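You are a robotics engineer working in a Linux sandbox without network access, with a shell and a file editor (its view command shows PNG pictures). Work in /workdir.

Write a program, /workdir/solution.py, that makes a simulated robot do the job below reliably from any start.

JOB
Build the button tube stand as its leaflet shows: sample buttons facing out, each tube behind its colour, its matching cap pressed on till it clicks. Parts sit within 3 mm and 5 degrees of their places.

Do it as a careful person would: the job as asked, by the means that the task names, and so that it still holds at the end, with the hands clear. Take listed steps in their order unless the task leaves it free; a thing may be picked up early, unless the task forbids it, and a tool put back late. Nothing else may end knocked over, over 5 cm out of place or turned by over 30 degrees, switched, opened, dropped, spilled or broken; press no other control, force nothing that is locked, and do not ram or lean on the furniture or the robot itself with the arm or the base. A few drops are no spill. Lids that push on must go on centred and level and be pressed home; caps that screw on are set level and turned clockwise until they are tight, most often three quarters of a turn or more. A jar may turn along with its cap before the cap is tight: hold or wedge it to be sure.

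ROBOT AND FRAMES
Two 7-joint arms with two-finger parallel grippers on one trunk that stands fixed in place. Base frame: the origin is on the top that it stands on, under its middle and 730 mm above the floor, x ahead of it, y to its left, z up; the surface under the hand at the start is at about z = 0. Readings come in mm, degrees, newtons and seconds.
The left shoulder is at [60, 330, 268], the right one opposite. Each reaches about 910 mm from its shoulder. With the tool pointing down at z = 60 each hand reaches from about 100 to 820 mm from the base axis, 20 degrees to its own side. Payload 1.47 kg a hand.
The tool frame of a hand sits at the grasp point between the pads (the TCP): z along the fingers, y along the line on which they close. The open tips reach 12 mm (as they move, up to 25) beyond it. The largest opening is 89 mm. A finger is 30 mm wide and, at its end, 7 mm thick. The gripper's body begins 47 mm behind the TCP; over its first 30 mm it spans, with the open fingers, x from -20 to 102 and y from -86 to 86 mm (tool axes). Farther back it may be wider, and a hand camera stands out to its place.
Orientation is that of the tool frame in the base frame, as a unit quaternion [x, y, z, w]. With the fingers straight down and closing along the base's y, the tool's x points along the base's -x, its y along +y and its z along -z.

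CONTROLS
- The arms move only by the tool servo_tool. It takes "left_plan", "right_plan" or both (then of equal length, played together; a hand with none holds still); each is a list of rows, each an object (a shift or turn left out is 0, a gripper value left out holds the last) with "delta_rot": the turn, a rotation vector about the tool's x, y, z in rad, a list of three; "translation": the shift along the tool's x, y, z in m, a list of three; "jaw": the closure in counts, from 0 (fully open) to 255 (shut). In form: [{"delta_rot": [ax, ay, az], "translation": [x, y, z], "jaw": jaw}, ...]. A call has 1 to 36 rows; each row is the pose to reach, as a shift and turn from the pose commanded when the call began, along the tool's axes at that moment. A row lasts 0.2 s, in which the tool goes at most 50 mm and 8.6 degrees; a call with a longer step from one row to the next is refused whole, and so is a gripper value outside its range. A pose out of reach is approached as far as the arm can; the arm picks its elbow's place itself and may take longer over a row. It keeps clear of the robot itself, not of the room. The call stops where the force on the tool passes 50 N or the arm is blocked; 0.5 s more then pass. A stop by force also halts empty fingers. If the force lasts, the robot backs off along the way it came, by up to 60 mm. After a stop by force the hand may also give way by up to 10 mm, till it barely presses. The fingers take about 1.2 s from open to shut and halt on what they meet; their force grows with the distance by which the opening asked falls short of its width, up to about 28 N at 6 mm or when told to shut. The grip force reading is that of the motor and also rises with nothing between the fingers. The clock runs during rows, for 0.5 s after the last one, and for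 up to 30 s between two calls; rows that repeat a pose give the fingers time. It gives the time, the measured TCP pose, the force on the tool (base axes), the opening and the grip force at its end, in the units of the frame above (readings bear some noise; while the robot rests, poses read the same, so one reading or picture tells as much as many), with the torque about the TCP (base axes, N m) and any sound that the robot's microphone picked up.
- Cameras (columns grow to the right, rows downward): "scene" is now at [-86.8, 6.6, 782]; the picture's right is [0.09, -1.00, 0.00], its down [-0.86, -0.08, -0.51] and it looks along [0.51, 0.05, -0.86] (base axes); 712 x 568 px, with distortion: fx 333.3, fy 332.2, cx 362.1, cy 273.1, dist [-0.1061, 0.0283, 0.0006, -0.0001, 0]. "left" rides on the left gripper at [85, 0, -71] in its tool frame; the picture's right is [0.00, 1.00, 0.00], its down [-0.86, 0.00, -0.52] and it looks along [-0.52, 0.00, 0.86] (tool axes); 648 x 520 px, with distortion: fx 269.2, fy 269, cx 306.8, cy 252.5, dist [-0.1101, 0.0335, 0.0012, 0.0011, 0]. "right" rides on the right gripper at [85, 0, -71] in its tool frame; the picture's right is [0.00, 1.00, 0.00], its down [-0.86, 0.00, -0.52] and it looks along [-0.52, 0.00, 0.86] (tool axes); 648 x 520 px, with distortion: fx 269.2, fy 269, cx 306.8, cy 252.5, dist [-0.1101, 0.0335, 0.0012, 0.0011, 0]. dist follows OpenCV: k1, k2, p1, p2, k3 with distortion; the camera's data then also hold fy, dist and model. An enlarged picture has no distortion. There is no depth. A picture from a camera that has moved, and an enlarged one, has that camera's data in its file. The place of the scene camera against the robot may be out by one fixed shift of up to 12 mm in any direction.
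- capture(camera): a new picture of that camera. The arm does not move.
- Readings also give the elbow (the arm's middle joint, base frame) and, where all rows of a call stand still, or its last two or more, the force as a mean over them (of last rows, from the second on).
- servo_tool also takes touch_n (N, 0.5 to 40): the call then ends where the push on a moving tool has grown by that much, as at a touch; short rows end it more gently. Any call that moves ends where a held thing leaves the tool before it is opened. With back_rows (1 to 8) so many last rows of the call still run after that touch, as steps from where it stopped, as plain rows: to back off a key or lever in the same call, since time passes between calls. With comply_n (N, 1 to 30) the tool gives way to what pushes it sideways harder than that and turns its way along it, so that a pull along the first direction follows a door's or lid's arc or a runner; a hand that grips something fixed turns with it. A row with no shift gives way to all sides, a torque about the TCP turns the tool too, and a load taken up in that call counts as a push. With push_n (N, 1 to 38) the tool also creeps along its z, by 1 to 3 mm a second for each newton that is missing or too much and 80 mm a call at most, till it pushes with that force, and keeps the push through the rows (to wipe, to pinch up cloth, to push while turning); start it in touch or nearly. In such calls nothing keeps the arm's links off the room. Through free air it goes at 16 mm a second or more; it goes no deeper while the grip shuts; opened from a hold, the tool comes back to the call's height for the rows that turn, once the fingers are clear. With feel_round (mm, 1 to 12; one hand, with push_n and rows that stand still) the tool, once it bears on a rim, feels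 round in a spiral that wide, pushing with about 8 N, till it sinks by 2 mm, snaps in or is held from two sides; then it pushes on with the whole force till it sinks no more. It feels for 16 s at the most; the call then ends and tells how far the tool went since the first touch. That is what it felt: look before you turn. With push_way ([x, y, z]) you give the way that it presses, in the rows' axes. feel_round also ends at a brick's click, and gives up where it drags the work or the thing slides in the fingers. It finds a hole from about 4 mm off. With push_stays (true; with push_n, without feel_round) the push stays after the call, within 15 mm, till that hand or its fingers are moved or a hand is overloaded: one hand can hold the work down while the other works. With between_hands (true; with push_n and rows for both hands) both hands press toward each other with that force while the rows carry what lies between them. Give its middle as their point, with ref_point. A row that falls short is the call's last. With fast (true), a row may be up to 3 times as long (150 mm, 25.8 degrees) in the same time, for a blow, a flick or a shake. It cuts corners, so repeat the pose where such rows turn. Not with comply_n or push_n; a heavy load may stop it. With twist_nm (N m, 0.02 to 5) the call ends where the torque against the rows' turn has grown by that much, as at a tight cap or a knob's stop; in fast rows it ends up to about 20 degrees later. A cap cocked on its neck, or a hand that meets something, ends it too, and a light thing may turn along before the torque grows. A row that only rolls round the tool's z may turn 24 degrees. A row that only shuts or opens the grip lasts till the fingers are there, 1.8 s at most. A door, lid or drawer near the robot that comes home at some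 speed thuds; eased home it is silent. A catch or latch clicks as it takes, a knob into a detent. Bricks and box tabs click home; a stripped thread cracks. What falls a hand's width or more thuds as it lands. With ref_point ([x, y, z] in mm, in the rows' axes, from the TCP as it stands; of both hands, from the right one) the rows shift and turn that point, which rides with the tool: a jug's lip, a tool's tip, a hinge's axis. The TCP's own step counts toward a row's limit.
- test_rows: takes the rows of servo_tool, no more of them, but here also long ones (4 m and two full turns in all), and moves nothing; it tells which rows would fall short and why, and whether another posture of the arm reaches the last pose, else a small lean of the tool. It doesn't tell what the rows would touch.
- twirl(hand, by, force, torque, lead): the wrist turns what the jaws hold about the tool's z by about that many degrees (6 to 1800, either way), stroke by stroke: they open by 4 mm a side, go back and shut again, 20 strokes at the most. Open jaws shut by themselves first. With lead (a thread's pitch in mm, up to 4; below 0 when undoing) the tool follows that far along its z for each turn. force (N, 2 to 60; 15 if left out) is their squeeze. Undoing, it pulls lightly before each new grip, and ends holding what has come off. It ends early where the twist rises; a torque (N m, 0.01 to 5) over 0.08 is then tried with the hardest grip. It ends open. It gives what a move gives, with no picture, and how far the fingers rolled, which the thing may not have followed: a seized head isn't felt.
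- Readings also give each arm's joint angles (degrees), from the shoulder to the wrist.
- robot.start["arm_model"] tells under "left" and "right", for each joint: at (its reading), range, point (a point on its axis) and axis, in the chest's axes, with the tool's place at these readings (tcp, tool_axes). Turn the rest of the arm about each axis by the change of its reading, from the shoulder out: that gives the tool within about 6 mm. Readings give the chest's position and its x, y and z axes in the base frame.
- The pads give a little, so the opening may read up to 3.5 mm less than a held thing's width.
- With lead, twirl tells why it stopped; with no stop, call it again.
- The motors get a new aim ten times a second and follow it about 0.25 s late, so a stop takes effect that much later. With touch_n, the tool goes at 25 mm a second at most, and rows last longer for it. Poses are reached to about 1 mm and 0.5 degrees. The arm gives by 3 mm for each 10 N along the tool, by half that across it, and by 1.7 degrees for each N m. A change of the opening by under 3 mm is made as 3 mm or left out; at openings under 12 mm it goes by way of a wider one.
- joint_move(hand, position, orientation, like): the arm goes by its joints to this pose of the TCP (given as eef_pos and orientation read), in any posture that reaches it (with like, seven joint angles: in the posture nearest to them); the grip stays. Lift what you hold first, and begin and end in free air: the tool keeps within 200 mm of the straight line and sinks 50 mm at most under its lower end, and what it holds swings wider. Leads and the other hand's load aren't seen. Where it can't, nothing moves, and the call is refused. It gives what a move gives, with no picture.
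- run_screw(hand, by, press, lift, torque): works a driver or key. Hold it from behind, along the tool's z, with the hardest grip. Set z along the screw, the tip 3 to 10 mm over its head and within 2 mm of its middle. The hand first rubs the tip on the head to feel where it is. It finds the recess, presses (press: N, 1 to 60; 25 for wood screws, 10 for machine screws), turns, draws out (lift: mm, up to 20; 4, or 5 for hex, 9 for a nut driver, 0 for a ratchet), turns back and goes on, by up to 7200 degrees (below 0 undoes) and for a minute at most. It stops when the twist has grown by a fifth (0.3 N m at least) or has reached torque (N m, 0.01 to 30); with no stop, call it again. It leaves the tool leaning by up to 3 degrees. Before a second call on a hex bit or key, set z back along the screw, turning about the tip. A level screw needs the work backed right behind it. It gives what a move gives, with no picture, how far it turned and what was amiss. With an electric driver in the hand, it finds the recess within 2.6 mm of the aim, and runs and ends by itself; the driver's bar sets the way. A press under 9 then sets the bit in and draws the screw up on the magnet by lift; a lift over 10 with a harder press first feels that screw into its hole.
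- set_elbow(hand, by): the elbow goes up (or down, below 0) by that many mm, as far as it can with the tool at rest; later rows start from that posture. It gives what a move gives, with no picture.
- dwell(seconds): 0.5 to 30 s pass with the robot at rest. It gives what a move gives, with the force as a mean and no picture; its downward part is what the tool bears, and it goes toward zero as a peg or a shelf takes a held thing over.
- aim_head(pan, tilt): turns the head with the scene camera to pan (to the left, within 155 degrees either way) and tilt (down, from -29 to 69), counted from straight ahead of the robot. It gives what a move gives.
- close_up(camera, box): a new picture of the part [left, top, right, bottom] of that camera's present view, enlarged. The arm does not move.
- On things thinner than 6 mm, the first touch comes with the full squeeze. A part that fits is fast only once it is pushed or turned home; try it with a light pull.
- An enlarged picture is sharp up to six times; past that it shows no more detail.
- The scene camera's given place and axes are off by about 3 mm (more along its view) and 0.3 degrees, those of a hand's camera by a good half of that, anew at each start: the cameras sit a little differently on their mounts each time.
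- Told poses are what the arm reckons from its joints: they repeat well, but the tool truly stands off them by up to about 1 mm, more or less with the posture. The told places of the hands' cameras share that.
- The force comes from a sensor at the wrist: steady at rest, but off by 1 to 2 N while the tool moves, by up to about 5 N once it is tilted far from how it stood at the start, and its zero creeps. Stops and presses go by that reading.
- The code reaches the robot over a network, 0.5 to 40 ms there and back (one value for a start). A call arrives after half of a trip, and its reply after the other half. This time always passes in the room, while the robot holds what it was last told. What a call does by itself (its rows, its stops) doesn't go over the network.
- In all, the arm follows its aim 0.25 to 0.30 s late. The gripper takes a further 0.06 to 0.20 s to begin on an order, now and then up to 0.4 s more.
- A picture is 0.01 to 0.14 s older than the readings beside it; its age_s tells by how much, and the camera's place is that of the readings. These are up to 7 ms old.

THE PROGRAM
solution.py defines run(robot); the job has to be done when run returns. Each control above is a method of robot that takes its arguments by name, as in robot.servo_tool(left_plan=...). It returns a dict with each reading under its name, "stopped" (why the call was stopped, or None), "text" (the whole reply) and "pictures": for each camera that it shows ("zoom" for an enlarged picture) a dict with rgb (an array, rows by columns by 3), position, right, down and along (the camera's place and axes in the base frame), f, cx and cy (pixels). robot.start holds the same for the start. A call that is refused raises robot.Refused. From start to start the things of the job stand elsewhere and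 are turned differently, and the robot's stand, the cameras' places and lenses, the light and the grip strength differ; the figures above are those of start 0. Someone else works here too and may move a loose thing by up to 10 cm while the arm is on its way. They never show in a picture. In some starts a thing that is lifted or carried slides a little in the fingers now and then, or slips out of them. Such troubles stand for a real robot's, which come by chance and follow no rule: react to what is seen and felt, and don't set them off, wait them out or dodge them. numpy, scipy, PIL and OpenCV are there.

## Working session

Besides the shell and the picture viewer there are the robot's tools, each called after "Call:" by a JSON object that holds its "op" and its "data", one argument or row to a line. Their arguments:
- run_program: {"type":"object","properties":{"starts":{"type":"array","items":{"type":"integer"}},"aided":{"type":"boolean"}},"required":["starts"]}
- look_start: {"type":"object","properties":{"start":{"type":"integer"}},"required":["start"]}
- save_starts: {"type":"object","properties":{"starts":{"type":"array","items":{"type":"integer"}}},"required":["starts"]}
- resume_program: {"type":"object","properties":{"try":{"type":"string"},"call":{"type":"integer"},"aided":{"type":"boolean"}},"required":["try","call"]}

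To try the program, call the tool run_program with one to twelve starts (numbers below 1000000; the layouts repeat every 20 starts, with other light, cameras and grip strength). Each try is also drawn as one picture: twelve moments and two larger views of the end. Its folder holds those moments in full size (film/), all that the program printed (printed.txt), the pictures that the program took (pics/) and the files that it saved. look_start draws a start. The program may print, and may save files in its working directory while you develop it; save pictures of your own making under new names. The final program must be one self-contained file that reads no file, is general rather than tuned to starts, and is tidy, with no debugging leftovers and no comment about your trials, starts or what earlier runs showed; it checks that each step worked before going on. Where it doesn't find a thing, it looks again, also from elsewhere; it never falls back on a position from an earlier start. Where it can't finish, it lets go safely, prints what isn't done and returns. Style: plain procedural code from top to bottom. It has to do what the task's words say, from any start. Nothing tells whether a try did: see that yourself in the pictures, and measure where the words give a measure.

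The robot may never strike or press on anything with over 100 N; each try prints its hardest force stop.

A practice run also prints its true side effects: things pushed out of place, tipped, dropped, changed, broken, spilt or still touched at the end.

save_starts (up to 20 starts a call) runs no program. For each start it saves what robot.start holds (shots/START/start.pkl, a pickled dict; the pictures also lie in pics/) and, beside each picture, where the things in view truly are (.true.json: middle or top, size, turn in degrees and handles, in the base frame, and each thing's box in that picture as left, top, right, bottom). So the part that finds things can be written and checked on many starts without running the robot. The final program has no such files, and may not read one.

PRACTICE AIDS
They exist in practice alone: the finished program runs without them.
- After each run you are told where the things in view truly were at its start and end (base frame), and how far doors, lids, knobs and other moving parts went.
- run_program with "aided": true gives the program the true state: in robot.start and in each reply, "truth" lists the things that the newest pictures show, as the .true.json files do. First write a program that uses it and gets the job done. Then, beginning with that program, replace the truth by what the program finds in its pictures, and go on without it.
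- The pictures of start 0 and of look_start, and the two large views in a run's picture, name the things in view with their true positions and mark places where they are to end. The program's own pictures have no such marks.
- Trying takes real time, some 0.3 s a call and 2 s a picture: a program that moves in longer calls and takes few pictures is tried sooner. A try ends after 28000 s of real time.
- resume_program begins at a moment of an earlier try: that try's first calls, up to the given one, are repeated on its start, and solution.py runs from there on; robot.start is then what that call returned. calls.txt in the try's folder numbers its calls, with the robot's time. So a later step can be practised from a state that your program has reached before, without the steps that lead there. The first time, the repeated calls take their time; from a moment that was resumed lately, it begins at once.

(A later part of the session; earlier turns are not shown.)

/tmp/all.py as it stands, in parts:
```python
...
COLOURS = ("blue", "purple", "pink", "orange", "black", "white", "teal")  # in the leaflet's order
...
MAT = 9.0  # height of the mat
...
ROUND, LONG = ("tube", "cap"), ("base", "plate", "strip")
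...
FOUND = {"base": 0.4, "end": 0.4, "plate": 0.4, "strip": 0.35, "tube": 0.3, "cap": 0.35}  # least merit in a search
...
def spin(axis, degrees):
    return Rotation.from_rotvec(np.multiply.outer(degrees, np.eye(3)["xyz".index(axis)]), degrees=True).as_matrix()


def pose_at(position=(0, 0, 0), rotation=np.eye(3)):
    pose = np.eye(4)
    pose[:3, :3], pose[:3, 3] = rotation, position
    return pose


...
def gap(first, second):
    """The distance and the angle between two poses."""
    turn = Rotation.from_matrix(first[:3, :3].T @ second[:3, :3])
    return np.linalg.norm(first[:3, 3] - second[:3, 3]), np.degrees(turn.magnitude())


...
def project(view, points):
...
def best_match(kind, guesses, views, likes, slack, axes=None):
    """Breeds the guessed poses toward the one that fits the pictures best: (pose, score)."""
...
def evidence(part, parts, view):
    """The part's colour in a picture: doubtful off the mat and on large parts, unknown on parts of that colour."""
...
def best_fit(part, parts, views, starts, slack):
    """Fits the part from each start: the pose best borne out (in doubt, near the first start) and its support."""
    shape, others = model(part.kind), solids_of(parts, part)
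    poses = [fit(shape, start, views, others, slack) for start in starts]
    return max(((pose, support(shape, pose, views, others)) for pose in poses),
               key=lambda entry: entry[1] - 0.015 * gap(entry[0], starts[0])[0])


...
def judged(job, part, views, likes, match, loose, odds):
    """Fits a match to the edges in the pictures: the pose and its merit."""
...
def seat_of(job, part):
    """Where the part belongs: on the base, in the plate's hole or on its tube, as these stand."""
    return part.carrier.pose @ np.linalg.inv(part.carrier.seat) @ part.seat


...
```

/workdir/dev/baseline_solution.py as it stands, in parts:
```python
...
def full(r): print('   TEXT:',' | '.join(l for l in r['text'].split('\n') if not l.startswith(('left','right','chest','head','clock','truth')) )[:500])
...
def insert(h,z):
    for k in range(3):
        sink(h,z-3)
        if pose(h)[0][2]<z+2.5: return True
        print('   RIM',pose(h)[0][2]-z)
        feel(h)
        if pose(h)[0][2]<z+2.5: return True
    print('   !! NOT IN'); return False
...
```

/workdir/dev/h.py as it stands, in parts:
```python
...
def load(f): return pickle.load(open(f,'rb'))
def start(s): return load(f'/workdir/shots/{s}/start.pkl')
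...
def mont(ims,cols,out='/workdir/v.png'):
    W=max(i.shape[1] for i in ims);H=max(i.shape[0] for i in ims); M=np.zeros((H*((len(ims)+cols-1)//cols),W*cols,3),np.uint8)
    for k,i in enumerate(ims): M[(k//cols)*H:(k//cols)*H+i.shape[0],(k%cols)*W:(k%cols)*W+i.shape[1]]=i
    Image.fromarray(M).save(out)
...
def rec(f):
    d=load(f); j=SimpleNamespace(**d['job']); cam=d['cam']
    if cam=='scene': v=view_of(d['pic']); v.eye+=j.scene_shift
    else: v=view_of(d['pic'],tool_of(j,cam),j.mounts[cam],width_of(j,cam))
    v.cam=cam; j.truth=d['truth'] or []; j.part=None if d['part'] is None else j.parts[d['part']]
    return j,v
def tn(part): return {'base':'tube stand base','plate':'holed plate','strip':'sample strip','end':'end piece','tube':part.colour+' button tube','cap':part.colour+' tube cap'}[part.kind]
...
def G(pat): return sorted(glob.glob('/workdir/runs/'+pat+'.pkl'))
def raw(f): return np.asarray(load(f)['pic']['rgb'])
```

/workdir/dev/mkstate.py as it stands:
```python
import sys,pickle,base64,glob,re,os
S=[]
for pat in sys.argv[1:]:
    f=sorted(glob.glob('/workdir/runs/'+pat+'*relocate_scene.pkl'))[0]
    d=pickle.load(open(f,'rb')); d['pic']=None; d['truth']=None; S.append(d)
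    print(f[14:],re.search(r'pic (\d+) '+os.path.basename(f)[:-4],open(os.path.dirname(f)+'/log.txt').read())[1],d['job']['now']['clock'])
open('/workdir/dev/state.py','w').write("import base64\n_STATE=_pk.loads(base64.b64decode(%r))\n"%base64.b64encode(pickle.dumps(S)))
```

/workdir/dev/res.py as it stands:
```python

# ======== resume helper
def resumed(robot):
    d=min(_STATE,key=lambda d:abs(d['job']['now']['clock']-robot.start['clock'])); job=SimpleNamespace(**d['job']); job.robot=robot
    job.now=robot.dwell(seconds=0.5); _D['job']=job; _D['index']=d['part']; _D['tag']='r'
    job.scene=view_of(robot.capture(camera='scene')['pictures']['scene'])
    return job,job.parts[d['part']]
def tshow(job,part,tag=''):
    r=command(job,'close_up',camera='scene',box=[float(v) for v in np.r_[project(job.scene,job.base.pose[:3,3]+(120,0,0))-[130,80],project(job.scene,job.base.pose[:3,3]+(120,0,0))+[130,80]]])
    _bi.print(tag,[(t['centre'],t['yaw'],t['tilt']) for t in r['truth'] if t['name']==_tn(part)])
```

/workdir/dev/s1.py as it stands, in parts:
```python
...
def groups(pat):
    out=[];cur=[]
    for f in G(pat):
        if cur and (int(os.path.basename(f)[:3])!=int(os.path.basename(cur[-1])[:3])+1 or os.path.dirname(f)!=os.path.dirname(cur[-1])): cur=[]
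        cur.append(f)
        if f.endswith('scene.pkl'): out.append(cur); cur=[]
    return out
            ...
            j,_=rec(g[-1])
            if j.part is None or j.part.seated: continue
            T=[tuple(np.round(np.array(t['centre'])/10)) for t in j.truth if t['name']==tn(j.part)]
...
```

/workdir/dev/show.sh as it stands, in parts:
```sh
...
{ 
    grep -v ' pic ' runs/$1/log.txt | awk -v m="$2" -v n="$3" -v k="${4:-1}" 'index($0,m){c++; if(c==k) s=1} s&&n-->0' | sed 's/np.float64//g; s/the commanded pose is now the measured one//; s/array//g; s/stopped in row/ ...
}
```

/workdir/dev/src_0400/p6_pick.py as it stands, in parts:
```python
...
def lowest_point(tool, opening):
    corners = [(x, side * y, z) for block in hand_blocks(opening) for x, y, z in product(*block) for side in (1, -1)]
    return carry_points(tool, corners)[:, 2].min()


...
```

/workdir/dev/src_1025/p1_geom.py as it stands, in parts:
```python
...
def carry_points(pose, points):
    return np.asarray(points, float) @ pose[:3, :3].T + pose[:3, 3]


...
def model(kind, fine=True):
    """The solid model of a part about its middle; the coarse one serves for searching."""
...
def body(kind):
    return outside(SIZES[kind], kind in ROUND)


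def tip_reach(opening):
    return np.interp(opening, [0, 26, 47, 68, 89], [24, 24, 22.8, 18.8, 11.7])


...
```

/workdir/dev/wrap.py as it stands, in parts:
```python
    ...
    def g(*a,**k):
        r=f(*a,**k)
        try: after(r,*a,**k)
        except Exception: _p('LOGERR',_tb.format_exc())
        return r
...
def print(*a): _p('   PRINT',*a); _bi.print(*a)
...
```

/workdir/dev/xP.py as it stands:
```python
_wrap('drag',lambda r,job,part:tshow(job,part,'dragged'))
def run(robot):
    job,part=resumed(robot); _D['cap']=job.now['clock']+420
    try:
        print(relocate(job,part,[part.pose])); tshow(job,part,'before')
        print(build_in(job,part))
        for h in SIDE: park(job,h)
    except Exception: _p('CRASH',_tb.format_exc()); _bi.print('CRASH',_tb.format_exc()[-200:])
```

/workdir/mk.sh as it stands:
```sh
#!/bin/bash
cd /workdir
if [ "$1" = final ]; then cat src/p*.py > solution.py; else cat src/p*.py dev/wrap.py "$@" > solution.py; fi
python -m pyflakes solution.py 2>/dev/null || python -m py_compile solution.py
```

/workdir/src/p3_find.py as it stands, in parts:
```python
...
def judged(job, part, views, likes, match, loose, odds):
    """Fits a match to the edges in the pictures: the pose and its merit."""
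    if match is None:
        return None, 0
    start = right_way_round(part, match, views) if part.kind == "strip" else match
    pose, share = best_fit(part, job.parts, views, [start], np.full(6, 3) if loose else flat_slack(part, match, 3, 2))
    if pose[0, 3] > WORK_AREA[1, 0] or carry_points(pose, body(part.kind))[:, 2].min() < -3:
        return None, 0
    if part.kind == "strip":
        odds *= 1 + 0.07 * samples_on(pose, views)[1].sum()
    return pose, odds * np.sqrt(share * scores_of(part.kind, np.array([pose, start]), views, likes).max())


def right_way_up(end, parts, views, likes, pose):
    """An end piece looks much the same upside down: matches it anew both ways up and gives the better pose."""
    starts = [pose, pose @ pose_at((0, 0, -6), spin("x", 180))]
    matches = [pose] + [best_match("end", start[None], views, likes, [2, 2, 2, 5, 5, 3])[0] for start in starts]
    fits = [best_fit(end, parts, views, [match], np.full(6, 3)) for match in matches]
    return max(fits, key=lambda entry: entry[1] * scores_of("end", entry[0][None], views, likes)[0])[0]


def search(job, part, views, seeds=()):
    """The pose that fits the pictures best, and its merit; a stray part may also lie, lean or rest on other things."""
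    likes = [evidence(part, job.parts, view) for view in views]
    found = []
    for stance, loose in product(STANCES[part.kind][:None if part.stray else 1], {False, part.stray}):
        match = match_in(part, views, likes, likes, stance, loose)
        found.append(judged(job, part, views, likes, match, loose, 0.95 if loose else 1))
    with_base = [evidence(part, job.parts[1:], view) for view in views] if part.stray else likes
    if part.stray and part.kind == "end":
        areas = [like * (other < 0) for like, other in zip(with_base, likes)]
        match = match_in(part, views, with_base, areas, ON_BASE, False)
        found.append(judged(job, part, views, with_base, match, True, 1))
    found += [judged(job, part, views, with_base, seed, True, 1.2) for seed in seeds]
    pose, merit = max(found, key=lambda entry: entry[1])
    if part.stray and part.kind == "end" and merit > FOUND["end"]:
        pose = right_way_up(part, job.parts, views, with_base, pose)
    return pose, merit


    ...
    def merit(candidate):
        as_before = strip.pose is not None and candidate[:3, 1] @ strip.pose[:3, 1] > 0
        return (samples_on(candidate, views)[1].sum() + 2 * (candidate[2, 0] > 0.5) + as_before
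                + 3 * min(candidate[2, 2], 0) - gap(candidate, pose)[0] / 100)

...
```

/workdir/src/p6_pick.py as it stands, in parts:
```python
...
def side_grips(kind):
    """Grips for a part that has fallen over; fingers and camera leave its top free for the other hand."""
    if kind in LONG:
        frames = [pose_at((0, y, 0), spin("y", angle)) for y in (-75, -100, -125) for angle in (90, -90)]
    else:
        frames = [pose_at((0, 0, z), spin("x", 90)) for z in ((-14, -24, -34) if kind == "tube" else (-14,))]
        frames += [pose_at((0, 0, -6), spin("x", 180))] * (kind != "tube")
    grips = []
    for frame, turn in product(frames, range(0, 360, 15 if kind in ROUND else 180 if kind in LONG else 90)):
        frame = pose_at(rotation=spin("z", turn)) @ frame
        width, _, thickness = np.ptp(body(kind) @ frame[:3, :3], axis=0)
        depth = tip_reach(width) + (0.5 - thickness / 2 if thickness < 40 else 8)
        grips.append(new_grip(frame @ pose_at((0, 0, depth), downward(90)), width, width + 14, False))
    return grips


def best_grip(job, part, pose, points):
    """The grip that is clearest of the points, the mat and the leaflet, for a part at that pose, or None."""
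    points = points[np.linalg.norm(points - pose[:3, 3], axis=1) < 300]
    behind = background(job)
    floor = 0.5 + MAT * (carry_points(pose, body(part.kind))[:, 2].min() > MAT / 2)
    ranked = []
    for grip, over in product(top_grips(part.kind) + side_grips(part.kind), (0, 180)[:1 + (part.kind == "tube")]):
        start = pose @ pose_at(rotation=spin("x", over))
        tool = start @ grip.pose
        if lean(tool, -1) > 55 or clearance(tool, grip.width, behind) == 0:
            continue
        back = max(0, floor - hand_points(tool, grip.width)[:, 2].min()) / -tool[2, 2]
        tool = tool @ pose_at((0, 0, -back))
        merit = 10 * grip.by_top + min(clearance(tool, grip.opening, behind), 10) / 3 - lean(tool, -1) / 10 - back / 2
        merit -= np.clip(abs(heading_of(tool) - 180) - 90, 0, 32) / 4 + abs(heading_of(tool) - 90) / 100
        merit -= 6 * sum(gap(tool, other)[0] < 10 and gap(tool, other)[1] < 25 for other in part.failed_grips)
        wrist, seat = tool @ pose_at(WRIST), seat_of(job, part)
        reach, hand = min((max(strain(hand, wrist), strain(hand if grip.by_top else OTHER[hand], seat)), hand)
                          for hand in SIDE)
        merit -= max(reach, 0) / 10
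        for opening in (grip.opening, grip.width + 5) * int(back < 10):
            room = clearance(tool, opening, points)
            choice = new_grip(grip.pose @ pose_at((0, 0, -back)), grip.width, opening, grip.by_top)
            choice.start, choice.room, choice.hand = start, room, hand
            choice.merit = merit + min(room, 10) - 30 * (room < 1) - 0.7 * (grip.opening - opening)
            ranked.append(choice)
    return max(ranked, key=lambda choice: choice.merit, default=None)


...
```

```bash
cd /workdir && cat > dev/s4.py <<'E'
import sys; sys.path.insert(0,'/workdir/dev')
from s1 import *
def one4(g):
    j,_=rec(g[-1]); views=[rec(f)[1] for f in g]; out=[]
    T=[t for f in g for t in (load(f)['truth'] or [])]
    for p in j.parts:
        if p.kind!='tube' or not j.plate.seated: continue
        if any(c.seated and c.carrier is p for c in j.parts): continue
        seat=seat_of(j,p)
        if np.linalg.norm((seat-(j.part.pose))[:2,3])>(100 if len(g)==4 else 1000): continue
        there=p.seated or any(t['name']==tn(p) and np.linalg.norm(seat[:3,3]-t['centre'])<4 for t in T)
        likes=[evidence(p,j.parts[1:],v) for v in views]
        pose,m=judged(j,p,views,likes,seat,True,1.2)
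        out.append((p.colour,len(g),there,m,best_fit(p,j.parts,views,[seat],np.full(6,3))[1]))
    return out
if __name__=='__main__':
    from multiprocessing import Pool
    gs=[g for pat in sys.argv[1:] for g in groups(pat)]
    with Pool(2) as P: R=[x for r in P.imap(one4,gs) for x in r]
    for c in COLOURS:
        for n in (4,5):
            for there in (True,False):
                a=np.array([r[3:] for r in R if r[:3]==(c,n,there)])
                if len(a): print(c,n,there,len(a),'merit',np.percentile(a[:,0],[0,10,50,90,100]),'share',np.percentile(a[:,1],[0,50,100]))
E
time python dev/s4.py '036_start4*/*relocate*' '028_start*/*tube_relocate*' '020_start*/*tube_relocate*'
```

```text
blue 4 True 32 merit [0.   0.29 0.45 0.47 0.5 ] share [0.51 0.65 0.69]
blue 4 False 9 merit [0.   0.   0.   0.06 0.3 ] share [0.21 0.35 0.51]
blue 5 True 13 merit [0.32 0.33 0.34 0.36 0.36] share [0.53 0.57 0.62]
purple 4 True 32 merit [0.24 0.37 0.4  0.42 0.46] share [0.57 0.64 0.68]
purple 4 False 15 merit [0.   0.   0.   0.02 0.03] share [0.26 0.3  0.46]
purple 5 True 12 merit [0.31 0.32 0.33 0.34 0.35] share [0.55 0.58 0.63]
purple 5 False 1 merit [0. 0. 0. 0. 0.] share [0.36 0.36 0.36]
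pink 4 True 14 merit [0.34 0.37 0.43 0.45 0.47] share [0.56 0.62 0.66]
pink 4 False 33 merit [0.   0.   0.01 0.02 0.03] share [0.17 0.29 0.39]
pink 5 True 3 merit [0.34 0.34 0.36 0.36 0.37] share [0.52 0.56 0.56]
pink 5 False 10 merit [0.   0.   0.02 0.04 0.04] share [0.33 0.35 0.38]
orange 4 True 10 merit [0.35 0.37 0.38 0.38 0.38] share [0.62 0.64 0.67]
orange 4 False 47 merit [0.06 0.08 0.09 0.1  0.12] share [0.2  0.3  0.39]
orange 5 True 3 merit [0.3  0.3  0.32 0.33 0.33] share [0.52 0.54 0.55]
orange 5 False 10 merit [0.1  0.1  0.11 0.12 0.13] share [0.34 0.36 0.39]
black 4 True 3 merit [0.38 0.38 0.38 0.39 0.4 ] share [0.56 0.58 0.62]
black 4 False 8 merit [0.   0.07 0.12 0.15 0.18] share [0.   0.33 0.46]
black 5 False 13 merit [0.12 0.12 0.14 0.16 0.17] share [0.29 0.33 0.36]
white 4 True 3 merit [0.28 0.29 0.33 0.35 0.36] share [0.59 0.6  0.63]
white 4 False 16 merit [0.   0.   0.   0.   0.01] share [0.   0.3  0.43]
white 5 False 13 merit [0. 0. 0. 0. 0.] share [0.29 0.35 0.37]
teal 4 False 28 merit [0. 0. 0. 0. 0.] share [0.   0.31 0.47]
teal 5 False 13 merit [0. 0. 0. 0. 0.] share [0.32 0.36 0.39]
real	1m58.547s
user	3m50.992s
sys	0m2.576s
```

```bash
cd /workdir && python - <<'E'
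def sub(f,a,b):
    s=open(f).read(); assert s.count(a)==1,(f,a,s.count(a)); open(f,'w').write(s.replace(a,b))
sub('src/p3_find.py','''    found += [judged(job, part, views, with_base, seed, True, 1.2) for seed in seeds]
''','''    for seed in seeds:
        half_hidden = part.kind == "tube" and gap(seed, seat_of(job, part))[0] < 15
        found.append(judged(job, part, views, with_base, seed, True, 1.6 if half_hidden else 1.2))
''')
E
python dev/mkstate.py '036_start53/016_end_piece_' ; python - <<'E'
import pickle,base64,re
S=[]
for f in ('016','024'):
    d=pickle.load(open(f'/workdir/runs/036_start53/{f}_end_piece_relocate_scene.pkl','rb')); d['pic']=None; d['truth']=None; S.append(d)
    print(re.search(r'pic (\d+) '+f,open('/workdir/runs/036_start53/log.txt').read())[1],d['job']['now']['clock'])
open('/workdir/dev/state.py','w').write("import base64\n_STATE=_pk.loads(base64.b64decode(%r))\n"%base64.b64encode(pickle.dumps(S)))
E
./mk.sh dev/res.py dev/state.py dev/xP.py
```

```text
036_start53/016_end_piece_relocate_scene.pkl 60 132.1
60 132.1
93 217.6
```

Call:
{"op": "resume_program", "data": {
  "try": "runs/036_start53",
  "call": 60,
  "aided": true
}}

```text
start 53: the program ran to its end; ended at 382 s after 94 calls; force stops 0; side effects: none; picture: runs/037_start53/film.png
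truly, at the start (base frame, mm): holed plate middle [355.0, 0.0, 26.0], turned -90.0 degrees; sample strip middle [438.0, 0.0, 31.0], turned -90.0 degrees; end piece middle [220.0, 245.0, 45.0], turned -90.0 degrees; end piece middle [220.0, -245.0, 45.0], turned -90.0 degrees; orange button tube middle [365.0, 295.0, 54.0], turned -90.0 degrees; pink button tube middle [300.0, 225.0, 54.0], turned -90.0 degrees; purple button tube middle [430.0, 295.0, 54.0], turned -90.0 degrees; blue button tube middle [300.0, 365.0, 54.0], turned -90.0 degrees; teal button tube middle [365.0, 365.0, 54.0], turned -90.0 degrees; white button tube middle [300.0, 295.0, 54.0], turned -90.0 degrees; black button tube middle [365.0, 225.0, 54.0], turned -90.0 degrees; orange tube cap middle [300.0, -295.0, 19.0], turned -90.0 degrees; pink tube cap middle [365.0, -365.0, 19.0], turned -90.0 degrees; purple tube cap middle [374.0, -242.0, 19.0], turned 166.0 degrees; blue tube cap middle [439.0, -284.0, 19.0], turned -36.0 degrees; teal tube cap middle [300.0, -225.0, 19.0], turned -90.0 degrees
truly, at the end (base frame, mm): holed plate middle [355.0, 0.0, 26.0], turned -90.0 degrees; sample strip middle [438.0, 0.0, 31.0], turned -90.0 degrees; end piece middle [252.0, 153.0, 56.0], turned -90.0 degrees; end piece middle [170.0, -245.0, 40.0], turned -90.0 degrees; orange button tube middle [365.0, 295.0, 54.0], turned -90.0 degrees; pink button tube middle [300.0, 225.0, 54.0], turned -90.0 degrees; purple button tube middle [430.0, 295.0, 54.0], turned -90.0 degrees; blue button tube middle [300.0, 365.0, 54.0], turned -90.0 degrees; teal button tube middle [365.0, 365.0, 54.0], turned -90.0 degrees; white button tube middle [300.0, 295.0, 54.0], turned -90.0 degrees; black button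 tube middle [365.0, 225.0, 54.0], turned -90.0 degrees; orange tube cap middle [300.0, -295.0, 19.0], turned -90.0 degrees; pink tube cap middle [365.0, -365.0, 19.0], turned -90.0 degrees; purple tube cap middle [374.0, -242.0, 19.0], turned 166.0 degrees; blue tube cap middle [439.0, -284.0, 19.0], turned -36.0 degrees; teal tube cap middle [300.0, -225.0, 19.0], turned -90.0 degrees
True
before [([252.0, 153.0, 56.0], -90.0, 0), ([170.0, -245.0, 40.0], -90.0, 134)]
I can't find the end piece
False
```

```bash
cd /workdir; sed 's/array//g; s/np.float64//g; s/  */ /g' runs/037_start53/log.txt | cut -c1-190 | head -80
```

```text
 1 l 136.2 joint at [ 229.2 -279.2 219.1] hd 90.1 ln 0.2 F [0.3, 0.6, -0.8] w 88.9 J [ 74 34 1 72 0 74 -15] 
 2 l 136.9 servo at [ 229.9 -279.5 220. ] hd 90.2 ln 0.2 F [-0.2, 0.4, -0.3] w 88.9 J [ 74 34 1 72 0 74 -15] 
 pic 3 001_r_relocate_left
 4 l 140.0 servo at [ 253.8 -244. 219.6] hd 179.9 ln 0.0 F [-0.2, 0.4, -0.2] w 88.9 J [ 81 28 -12 82 6 71 68] 
 pic 5 002_r_relocate_left
 6 l 143.1 servo at [ 230. -208.6 220.3] hd 270.2 ln 0.1 F [0.0, -0.1, -0.4] w 88.9 J [ 94 20 -26 94 10 68 156] 
 pic 7 003_r_relocate_left
 8 l 149.2 joint at [299.9 449.5 330.2] hd 90.2 ln 0.2 F [0.1, 0.2, -0.2] w 88.9 J [ -27 -42 0 135 0 86 -117] 
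 pic 9 004_r_relocate_scene
 search end piece merit 0.47 (([ 167.47, -243.92, 39.67]), ([-179.39, -46.14, -179.73])) err [-2.53 1.08 -0.33] yaw 0.27 tilt 133.9/134
 !! relocate end piece True
 PRINT True
 pic 10 005_r_tshow_scene
== end piece
 grip (False, (26.00000000000001), (36.4), (8.0))
 REFUSED joint_move it found no way there; nothing moved
 11 l 165.3 joint at [210.8 83.2 263.2] hd 138.0 ln 25.1 F [0.3, 0.5, 0.4] w 88.9 J [ 66 -55 5 160 -17 59 32] 
 REFUSED joint_move it found no way there; nothing moved
 !! pick end piece False
 !! take end piece False
 12 l 169.0 joint at [300.3 449.9 329.6] hd 90.2 ln 0.2 F [0.1, 0.5, 0.1] w 88.9 J [ -27 -41 0 135 0 86 -117] 
 13 r 173.1 joint at [279. 0.8 219.9] hd 180.0 ln 0.3 F [0.2, -0.4, 0.2] w 88.5 J [ 54 -14 2 133 0 61 56] 
 14 r 173.9 servo at [279.3 0.5 220. ] hd 180.0 ln 0.3 F [0.2, -0.2, 0.1] w 88.5 J [ 54 -14 2 133 1 61 56] 
 pic 15 006_end_piece_build_in_right
 track base sup 0.90 moved [-0.18 0.12 0. ] no truth
 16 r 178.4 joint at [ 300. -449.8 329.9] hd 269.8 ln 0.4 F [0.2, -0.2, -0.1] w 88.5 J [ -27 -42 0 135 0 86 -117] 
 17 l 181.9 joint at [ 230.6 -278.2 219.7] hd 89.8 ln 0.3 F [0.3, 0.4, 0.0] w 88.9 J [ 74 33 1 73 -1 74 -15] 
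 18 l 183.5 servo at [ 229.7 -279. 219.7] hd 89.8 ln 0.3 F [0.6, 0.5, -0.3] w 88.9 J [ 74 33 1 72 -1 74 -15] 
 pic 19 007_end_piece_relocate_left
 20 l 186.6 servo at [ 229.8 -244.3 219.9] hd 180.0 ln 0.2 F [0.0, 0.4, -0.3] w 88.9 J [ 84 26 -14 84 7 70 70] 
 pic 21 008_end_piece_relocate_left
 22 l 189.7 servo at [ 230.2 -209.3 220.8] hd 269.8 ln 0.0 F [0.0, 0.2, -0.2] w 88.9 J [ 94 20 -26 94 9 68 156] 
 pic 23 009_end_piece_relocate_left
 24 l 195.8 joint at [299.6 449.8 330.3] hd 89.9 ln 0.3 F [0.6, 0.3, 0.2] w 88.9 J [ -27 -42 0 135 0 86 -117] 
 pic 25 010_end_piece_relocate_scene
 search end piece merit 0.43 (([ 178.35, -243.97, 37.68]), ([-178.8 , 47.83, -179.14])) err [ 8.35 1.03 -2.32] yaw 0.86 tilt 132.2/134
 !! relocate end piece True
 !! found_in_seat end piece False
 grip (False, (66.0), (35.8), (8.5))
 REFUSED joint_move it found no way there; nothing moved
 26 l 211.2 joint at [207.9 84. 263.8] hd 90.4 ln 25.4 F [0.7, 0.6, 0.1] w 88.9 J [ 66 -47 9 154 -19 67 -10] 
 REFUSED joint_move it found no way there; nothing moved
 !! pick end piece False
 !! take end piece False
 27 l 214.1 joint at [299.9 450.2 330.4] hd 90.0 ln 0.2 F [-0.1, 0.4, -0.3] w 88.9 J [ -27 -42 0 135 0 86 -117] 
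 28 r 218.2 joint at [279.3 0.6 220.2] hd 179.9 ln 0.3 F [0.0, -0.5, 0.2] w 88.5 J [ 54 -13 2 132 0 61 56] 
 29 r 219.0 servo at [279.3 0.6 220.1] hd 180.0 ln 0.3 F [0.0, -0.4, -0.1] w 88.5 J [ 54 -13 2 132 0 61 56] 
 pic 30 011_end_piece_build_in_right
 track base sup 0.91 moved [-0.03 -0.11 0. ] no truth
 31 r 223.4 joint at [ 299.6 -450.4 329.9] hd 270.0 ln 0.3 F [0.4, 0.1, 0.1] w 88.5 J [ -27 -42 0 135 0 86 -117] 
 32 l 227.2 joint at [ 231.1 -278.5 219.9] hd 90.2 ln 0.0 F [0.4, 0.4, 0.1] w 88.9 J [ 74 34 1 72 -1 74 -15] 
 33 l 228.7 servo at [ 229.7 -278.7 219.5] hd 90.2 ln 0.2 F [0.5, 0.6, -0.1] w 88.9 J [ 74 34 1 72 -1 74 -15] 
 pic 34 012_end_piece_relocate_left
 35 l 231.8 servo at [ 230.2 -243.9 219.9] hd 179.9 ln 0.1 F [0.3, 0.5, -0.2] w 88.9 J [ 84 26 -14 84 6 71 70] 
 pic 36 013_end_piece_relocate_left
 37 l 234.8 servo at [ 230.4 -208.8 220.1] hd 270.2 ln 0.1 F [0.5, 0.7, -0.4] w 88.9 J [ 96 20 -28 94 10 68 156] 
 pic 38 014_end_piece_relocate_left
 39 l 241.0 joint at [299.5 450.4 330.1] hd 90.0 ln 0.0 F [0.4, 0.6, -0.2] w 88.9 J [ -27 -42 0 135 0 86 -117] 
 pic 40 015_end_piece_relocate_scene
 search end piece merit 0.38 (([ 175.1 , -243.37, 48.77]), ([ -0.23, -36.72, -179.71])) err [5.1 1.63 8.77] yaw 0.29 tilt 36.7/134
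 41 l 254.8 joint at [319.6 390.4 259.9] hd 180.1 ln 0.3 F [0.4, 0.4, -0.2] w 88.9 J [-13 -43 0 147 0 75 -13] 
 42 l 255.6 servo at [319.6 390.5 260. ] hd 180.1 ln 0.2 F [0.3, 0.5, -0.1] w 88.9 J [-13 -43 0 147 0 75 -13] 
 pic 43 016_end_piece_relocate_left
 44 l 257.8 servo at [318.8 129.8 259.8] hd 180.0 ln 0.2 F [0.5, 0.4, -0.4] w 88.9 J [ 0 -34 30 138 17 73 21] 
 pic 45 017_end_piece_relocate_left
 46 l 261.4 joint at [299.9 450.2 330.6] hd 90.2 ln 0.1 F [0.6, 0.3, 0.0] w 88.9 J [ -27 -42 0 135 0 86 -117] 
 47 r 265.1 joint at [ 319.3 -129.4 259.1] hd 179.9 ln 0.2 F [-0.3, 0.0, -0.1] w 88.5 J [ 36 -29 2 139 1 70 37] 
 48 r 265.9 servo at [ 319.5 -129.5 259.4] hd 179.9 ln 0.1 F [-0.1, -0.1, 0.2] w 88.5 J [ 36 -29 2 139 1 70 37] 
 pic 49 018_end_piece_relocate_right
 50 r 268.8 servo at [ 320.1 -388.5 259.8] hd 179.8 ln 0.1 F [0.0, -0.5, 0.6] w 88.5 J [ 21 -48 -25 147 -19 79 7] 
 pic 51 019_end_piece_relocate_right
 52 r 272.8 joint at [ 299.6 -450.4 329.9] hd 270.1 ln 0.2 F [-0.2, -0.1, 0.1] w 88.5 J [ -27 -42 0 135 0 86 -117] 
 pic 53 020_end_piece_relocate_scene
 search end piece merit 0.40 (([ 251.07, -151.29, 56.43]), ([-2.56, -0.05, 1.37])) err [81.07 93.71 16.43] yaw 1.37 tilt 2.6/134
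 54 l 292.9 joint at [ 250.6 -186.1 220.1] hd 89.8 ln 0.3 F [0.5, 0.4, 0.1] w 88.9 J [ 70 16 0 99 0 66 -20] 
 55 l 293.6 servo at [ 251.1 -186.1 219.6] hd 89.8 ln 0.3 F [0.6, 0.6, 0.0] w 88.9 J [ 70 16 0 99 0 66 -20] 
 pic 56 021_end_piece_relocate_left
 57 l 296.7 servo at [ 285.9 -151.2 219.9] hd 180.3 ln 0.3 F [0.5, 0.1, 0.0] w 88.9 J [ 72 12 -8 103 2 65 64] 
 pic 58 022_end_piece_relocate_left
 59 l 299.8 servo at [ 251. -115.5 219.7] hd 269.9 ln 0.1 F [0.2, 0.6, -0.2] w 88.9 J [ 77 3 -10 114 1 62 156] 
```

```bash
cd /workdir && python - <<'E'
import sys; sys.path.insert(0,'dev')
from h import *
fs=G('037_start53/01[2-5]*')
ims=[]
for f in fs:
    j,v=rec(f); u=project(v,np.array([170.,-245,30])).astype(int); im=raw(f); r=100 if 'scene' not in f else 160
    x0,y0=max(u[0]-r,0),max(u[1]-r,0)
    ims.append(cv2.resize(im[y0:y0+2*r,x0:x0+2*r],(500,500),interpolation=cv2.INTER_CUBIC))
mont(ims,2)
E
```

```text
(no output)
```

View /workdir/v.png

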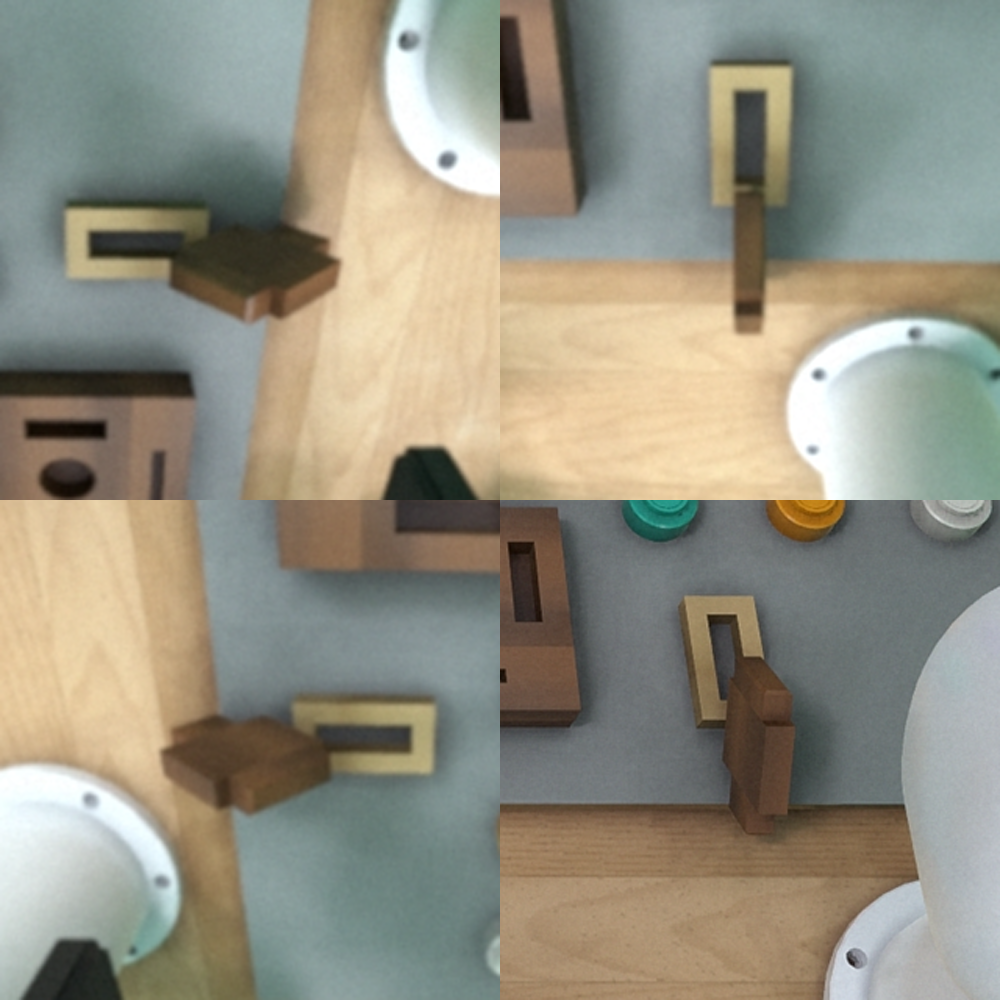

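```bash
cd /workdir && python - <<'E'
def sub(f,a,b):
    s=open(f).read(); assert s.count(a)==1,(f,a,s.count(a)); open(f,'w').write(s.replace(a,b))
s=open('src/p3_find.py').read()
a=s.index('def right_way_up'); b=s.index('def search')
s=s[:a]+'''def right_way_up(job, end, views, likes, pose):
    """An end piece looks much the same when turned in its own plane: tries all those turns, for a pose and merit."""
    middle = pose_at((0, 0, -3))
    starts = [pose @ middle @ pose_at(rotation=spin("y", turn)) @ np.linalg.inv(middle) for turn in range(0, 360, 30)]
    matches = [pose] + [best_match("end", start[None], views, likes, [2, 2, 2, 5, 5, 3])[0] for start in starts]
    return max((judged(job, end, views, likes, match, True, 1) for match in matches), key=lambda entry: entry[1])


'''+s[b:]
open('src/p3_find.py','w').write(s)
sub('src/p3_find.py','''    if part.stray and part.kind == "end" and merit > FOUND["end"]:
        pose = right_way_up(part, job.parts, views, with_base, pose)
''','''    if part.stray and part.kind == "end" and pose is not None:
        return right_way_up(job, part, views, with_base, pose)
''')
sub('src/p6_pick.py','''    if kind in LONG:
        frames = [pose_at((0, y, 0), spin("y", angle)) for y in (-75, -100, -125) for angle in (90, -90)]
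    else:
        frames = [pose_at((0, 0, z), spin("x", 90)) for z in ((-14, -24, -34) if kind == "tube" else (-14,))]
        frames += [pose_at((0, 0, -6), spin("x", 180))] * (kind != "tube")
''','''    if kind in LONG:
        frames = [pose_at((0, y, 0), spin("y", angle)) for y in (-75, -100, -125) for angle in (90, -90)]
    else:
        ways = {"end": [(-14, 90), (-10, 120), (-8, 150), (-6, 180)], "tube": [(-14, 90), (-24, 90), (-34, 90)],
                "cap": [(-14, 90), (-6, 180)]}
        frames = [pose_at((0, 0, z), spin("x", angle)) for z, angle in ways[kind]]
''')
E
sed -i 's/if j.part is None or j.part.seated: continue/if j.part is None or j.part.seated or (os.environ.get("K") and j.part.kind!=os.environ["K"]): continue/' dev/s1.py
time K=end python dev/s1.py 9 '037_start53/*relocate*' '036_start53/*end_piece_relocate*'; time K=end python dev/s1.py 3 '025_start*/*end_piece_relocate*'
```

```text
037_start53/001_r_relocate_left  n4 m 0.48 at [ 169. -244.   41.] err [-1.  1.  1.] tilt 41/134  18s
037_start53/007_end_piece_reloc  n4 m 0.45 at [ 178. -244.   40.] err [ 8.  1. -0.] tilt 127/134 BAD 18s
037_start53/012_end_piece_reloc  n4 m 0.45 at [ 177. -244.   40.] err [ 7.  1. -0.] tilt 127/134 BAD 17s
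037_start53/016_end_piece_reloc  n5 m 0.34 at [ 244. -152.   64.] err [74. 93. 24.] tilt 28/134 BAD 24s
037_start53/021_end_piece_reloc  n4 m 0.43 at [ 177. -244.   40.] err [7. 1. 0.] tilt 129/134 BAD 18s
037_start53/025_end_piece_reloc  n5 m 0.41 at [ 227. -116.   32.] err [ 57. 129.  -8.] tilt 85/134 BAD 23s
037_start53/030_end_piece_reloc  n4 m 0.49 at [ 170. -244.   41.] err [0. 1. 1.] tilt 45/134  17s
036_start53/013_end_piece_reloc  n4 m 0.47 at [ 170. -244.   43.] err [0. 1. 3.] tilt 40/134  18s
036_start53/021_end_piece_reloc  n4 m 0.57 at [ 252. -152.   53.] err [-3.  0. -2.] tilt 179/180  17s
036_start53/029_end_piece_reloc  n4 m 0.58 at [ 250. -153.   53.] err [-2.  1. -2.] tilt 179/180  17s
025_start20/012_end_piece_reloc  n4 m 0.56 at [213. 191.  43.] err [ 1.  1. -2.] tilt 0/0  18s
025_start20/023_end_piece_reloc  n4 m 0.41 at [ 145. -213.   39.] err [5. 0. 8.] tilt 14/113 BAD 18s
025_start20/027_end_piece_reloc  n5 m 0.48 at [474. 113.  40.] err [334. 326.   9.] tilt 13/113 BAD 23s
025_start20/032_end_piece_reloc  n4 m 0.36 at [480. 211.  45.] err [340. 424.  14.] tilt 2/113 BAD 18s
025_start21/012_end_piece_reloc  n4 m 0.57 at [272. -79.  38.] err [ 1.  0. -1.] tilt 90/90  18s
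025_start21/016_end_piece_reloc  n5 m 0.58 at [272. -79.  38.] err [ 1.  0. -1.] tilt 90/90  25s
025_start21/021_end_piece_reloc  n4 m 0.38 at [538. 244.  41.] err [267. 323.   2.] tilt 13/90 BAD 17s
025_start21/038_end_piece_reloc  n4 m 0.67 at [265. 243.  45.] err [ -6. 322.   6.] tilt 0/90 BAD 18s
025_start22/010_end_piece_reloc  n4 m 0.56 at [236. 212.  23.] err [ 0. -1.  0.] tilt 103/103  18s
025_start22/022_end_piece_reloc  n4 m 0.62 at [ 282. -198.   27.] err [-1. -2. -0.] tilt 90/90  17s
025_start22/027_end_piece_reloc  n4 m 0.64 at [ 282. -198.   27.] err [-1. -2. -0.] tilt 90/90  17s
025_start22/032_end_piece_reloc  n4 m 0.64 at [ 282. -198.   27.] err [-1. -2. -0.] tilt 90/90  17s
025_start23/010_end_piece_reloc  n4 m 0.57 at [219. 194.  28.] err [-0. -1. -1.] tilt 65/65  17s
025_start23/015_end_piece_reloc  n4 m 0.56 at [219. 195.  27.] err [-0. -0. -2.] tilt 65/65  18s
025_start23/020_end_piece_reloc  n4 m 0.56 at [219. 194.  27.] err [-0. -1. -2.] tilt 65/65  18s
025_start23/053_end_piece_reloc  n4 m 0.57 at [ 221. -245.   44.] err [ 0. -1. -1.] tilt 1/0  18s
025_start23/057_end_piece_reloc  n4 m 0.61 at [ 221. -245.   44.] err [ 0. -1. -1.] tilt 1/0  18s
025_start24/012_end_piece_reloc  n4 m 0.59 at [213. 191.  43.] err [ 0.  1. -2.] tilt 0/0  18s
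025_start24/021_end_piece_reloc  n4 m 0.61 at [ 206. -192.   31.] err [0. 1. 1.] tilt 65/65  18s
025_start24/026_end_piece_reloc  n4 m 0.63 at [ 206. -192.   31.] err [-0.  1.  1.] tilt 66/65  18s
025_start24/031_end_piece_reloc  n4 m 0.63 at [ 206. -192.   31.] err [-0.  1.  1.] tilt 65/65  19s
025_start25/010_end_piece_reloc  n4 m 0.61 at [ 277. -143.   31.] err [0. 0. 1.] tilt 66/65  18s
025_start25/022_end_piece_reloc  n4 m 0.56 at [270. 296.  41.] err [-0.  0. -4.] tilt 0/0 BAD 19s
025_start25/026_end_piece_reloc  n4 m 0.61 at [270. 296.  45.] err [ 0. -0. -0.] tilt 1/0  18s
025_start26/012_end_piece_reloc  n4 m 0.53 at [ 267. -410.   43.] err [-0.  1. -2.] tilt 0/0  18s
025_start26/023_end_piece_reloc  n4 m 0.54 at [270.  46.  43.] err [-0.  2. -2.] tilt 3/0  17s
025_start26/027_end_piece_reloc  n4 m 0.54 at [270.  46.  45.] err [ 0.  2. -0.] tilt 3/0  18s
025_start27/012_end_piece_reloc  n4 m 0.48 at [274.  -8.  40.] err [ 1. -0.  1.] tilt 90/90  17s
025_start27/016_end_piece_reloc  n5 m 0.49 at [523.   9.  45.] err [250.  17.   6.] tilt 41/90 BAD 24s
025_start27/021_end_piece_reloc  n4 m 0.33 at [311.   8.  52.] err [38. 16. 13.] tilt 23/90 BAD 15s
025_start27/038_end_piece_reloc  n4 m 0.59 at [ 262. -334.   44.] err [-1. -0. -1.] tilt 1/0  17s
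real	1m41.820s
user	3m8.141s
sys	0m0.401s

real	4m58.638s
user	9m31.957s
sys	0m0.600s
```

```bash
cd /workdir && python - <<'E'
def sub(f,a,b):
    s=open(f).read(); assert s.count(a)==1,(f,a,s.count(a)); open(f,'w').write(s.replace(a,b))
sub('src/p1_geom.py','''def tip_reach(opening):''','''def lowest_point(kind, pose):
    return carry_points(pose, model(kind).edges[:, 0])[:, 2].min()


def tip_reach(opening):''')
sub('src/p3_find.py','carry_points(pose, body(part.kind))[:, 2].min() < -3','lowest_point(part.kind, pose) < -3')
sub('src/p6_pick.py','(carry_points(pose, body(part.kind))[:, 2].min() > MAT / 2)','(lowest_point(part.kind, pose) > MAT / 2)')
E
time K=end python dev/s1.py 9 '037_start53/*relocate*' '036_start53/*end_piece_relocate*' '025_start20/*end_piece_relocate*'
```

```text
037_start53/001_r_relocate_left  n4 m 0.58 at [ 167. -244.   40.] err [-3.  1. -0.] tilt 134/134  17s
037_start53/007_end_piece_reloc  n4 m 0.55 at [ 167. -244.   40.] err [-3.  1. -0.] tilt 133/134  16s
037_start53/012_end_piece_reloc  n4 m 0.56 at [ 167. -244.   39.] err [-3.  1. -1.] tilt 133/134  16s
037_start53/016_end_piece_reloc  n5 m 0.45 at [ 167. -244.   38.] err [-3.  1. -2.] tilt 135/134  23s
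037_start53/021_end_piece_reloc  n4 m 0.54 at [ 166. -244.   38.] err [-4.  1. -2.] tilt 134/134 BAD 17s
037_start53/025_end_piece_reloc  n5 m 0.50 at [ 168. -244.   39.] err [-2.  1. -1.] tilt 134/134  22s
037_start53/030_end_piece_reloc  n4 m 0.58 at [ 166. -244.   38.] err [-4.  1. -2.] tilt 134/134 BAD 16s
036_start53/013_end_piece_reloc  n4 m 0.59 at [ 167. -244.   40.] err [-3.  1. -0.] tilt 134/134  16s
036_start53/021_end_piece_reloc  n4 m 0.57 at [ 252. -152.   53.] err [-3.  0. -2.] tilt 179/180  15s
036_start53/029_end_piece_reloc  n4 m 0.58 at [ 250. -153.   53.] err [-2.  1. -2.] tilt 179/180  16s
025_start20/012_end_piece_reloc  n4 m 0.56 at [213. 191.  43.] err [ 1.  1. -2.] tilt 0/0  16s
025_start20/023_end_piece_reloc  n4 m 0.53 at [ 140. -213.   30.] err [-0. -0. -1.] tilt 113/113  17s
025_start20/027_end_piece_reloc  n5 m 0.48 at [474. 113.  40.] err [334. 326.   9.] tilt 13/113 BAD 22s
025_start20/032_end_piece_reloc  n4 m 0.36 at [480. 211.  45.] err [340. 424.  14.] tilt 2/113 BAD 16s
025_start20/036_end_piece_reloc  n5 m 0.48 at [ 140. -213.   29.] err [ 0. -0. -2.] tilt 113/113  21s
025_start20/041_end_piece_reloc  n4 m 0.41 at [ 168. -289.   77.] err [ 28. -76.  46.] tilt 101/113 BAD 15s
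real	2m25.066s
user	4m44.090s
sys	0m0.456s
```

```bash
cd /workdir && ./mk.sh dev/res.py dev/state.py dev/xP.py
```

```text
(no output)
```

Call:
{"op": "resume_program", "data": {
  "try": "runs/036_start53",
  "call": 60,
  "aided": true
}}

```text
start 53: the program ran to its end; ended at 295 s after 63 calls; force stops 0; side effects: none; picture: runs/038_start53/film.png
truly, at the start (base frame, mm): holed plate middle [355.0, 0.0, 26.0], turned -90.0 degrees; sample strip middle [438.0, 0.0, 31.0], turned -90.0 degrees; end piece middle [220.0, 245.0, 45.0], turned -90.0 degrees; end piece middle [220.0, -245.0, 45.0], turned -90.0 degrees; orange button tube middle [365.0, 295.0, 54.0], turned -90.0 degrees; pink button tube middle [300.0, 225.0, 54.0], turned -90.0 degrees; purple button tube middle [430.0, 295.0, 54.0], turned -90.0 degrees; blue button tube middle [300.0, 365.0, 54.0], turned -90.0 degrees; teal button tube middle [365.0, 365.0, 54.0], turned -90.0 degrees; white button tube middle [300.0, 295.0, 54.0], turned -90.0 degrees; black button tube middle [365.0, 225.0, 54.0], turned -90.0 degrees; orange tube cap middle [300.0, -295.0, 19.0], turned -90.0 degrees; pink tube cap middle [365.0, -365.0, 19.0], turned -90.0 degrees; purple tube cap middle [374.0, -242.0, 19.0], turned 166.0 degrees; blue tube cap middle [439.0, -284.0, 19.0], turned -36.0 degrees; teal tube cap middle [300.0, -225.0, 19.0], turned -90.0 degrees
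truly, at the end (base frame, mm): holed plate middle [355.0, 0.0, 26.0], turned -90.0 degrees; sample strip middle [438.0, 0.0, 31.0], turned -90.0 degrees; end piece middle [253.0, 153.0, 56.0], turned -92.0 degrees; end piece middle [245.0, -153.0, 56.0], turned -92.0 degrees; orange button tube middle [365.0, 295.0, 54.0], turned -90.0 degrees; pink button tube middle [300.0, 225.0, 54.0], turned -90.0 degrees; purple button tube middle [430.0, 295.0, 54.0], turned -90.0 degrees; blue button tube middle [300.0, 365.0, 54.0], turned -90.0 degrees; teal button tube middle [365.0, 365.0, 54.0], turned -90.0 degrees; white button tube middle [300.0, 295.0, 54.0], turned -90.0 degrees; black button tube middle [365.0, 225.0, 54.0], turned -90.0 degrees; orange tube cap middle [300.0, -295.0, 19.0], turned -90.0 degrees; pink tube cap middle [365.0, -365.0, 19.0], turned -90.0 degrees; purple tube cap middle [374.0, -242.0, 19.0], turned 166.0 degrees; blue tube cap middle [439.0, -284.0, 19.0], turned -36.0 degrees; teal tube cap middle [300.0, -225.0, 19.0], turned -90.0 degrees
True
before [([252.0, 153.0, 56.0], -90.0, 0), ([170.0, -245.0, 40.0], -90.0, 134)]
True
```

Call:
{"op": "resume_program", "data": {
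  "try": "runs/036_start53",
  "call": 93,
  "aided": true
}}

```text
start 53: the program ran to its end; ended at 309 s after 45 calls; force stops 0; side effects: none; picture: runs/039_start53/film.png
truly, at the start (base frame, mm): holed plate middle [355.0, 0.0, 26.0], turned -90.0 degrees; sample strip middle [438.0, 0.0, 31.0], turned -90.0 degrees; end piece middle [220.0, 245.0, 45.0], turned -90.0 degrees; end piece middle [220.0, -245.0, 45.0], turned -90.0 degrees; orange button tube middle [365.0, 295.0, 54.0], turned -90.0 degrees; pink button tube middle [300.0, 225.0, 54.0], turned -90.0 degrees; purple button tube middle [430.0, 295.0, 54.0], turned -90.0 degrees; blue button tube middle [300.0, 365.0, 54.0], turned -90.0 degrees; teal button tube middle [365.0, 365.0, 54.0], turned -90.0 degrees; white button tube middle [300.0, 295.0, 54.0], turned -90.0 degrees; black button tube middle [365.0, 225.0, 54.0], turned -90.0 degrees; orange tube cap middle [300.0, -295.0, 19.0], turned -90.0 degrees; pink tube cap middle [365.0, -365.0, 19.0], turned -90.0 degrees; purple tube cap middle [374.0, -242.0, 19.0], turned 166.0 degrees; blue tube cap middle [439.0, -284.0, 19.0], turned -36.0 degrees; teal tube cap middle [300.0, -225.0, 19.0], turned -90.0 degrees
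truly, at the end (base frame, mm): holed plate middle [355.0, 0.0, 26.0], turned -90.0 degrees; sample strip middle [438.0, 0.0, 31.0], turned -90.0 degrees; end piece middle [252.0, 154.0, 56.0], turned -90.0 degrees; end piece middle [252.0, -152.0, 56.0], turned -90.0 degrees; orange button tube middle [365.0, 295.0, 54.0], turned -90.0 degrees; pink button tube middle [300.0, 225.0, 54.0], turned -90.0 degrees; purple button tube middle [430.0, 295.0, 54.0], turned -90.0 degrees; blue button tube middle [300.0, 365.0, 54.0], turned -90.0 degrees; teal button tube middle [365.0, 365.0, 54.0], turned -90.0 degrees; white button tube middle [300.0, 295.0, 54.0], turned -90.0 degrees; black button tube middle [365.0, 225.0, 54.0], turned -90.0 degrees; orange tube cap middle [300.0, -295.0, 19.0], turned -90.0 degrees; pink tube cap middle [365.0, -365.0, 19.0], turned -90.0 degrees; purple tube cap middle [374.0, -242.0, 19.0], turned 166.0 degrees; blue tube cap middle [439.0, -284.0, 19.0], turned -36.0 degrees; teal tube cap middle [300.0, -225.0, 19.0], turned -90.0 degrees
True
before [([252.0, 154.0, 56.0], -90.0, 0), ([257.0, -152.0, 55.0], 90.0, 180)]
True
```

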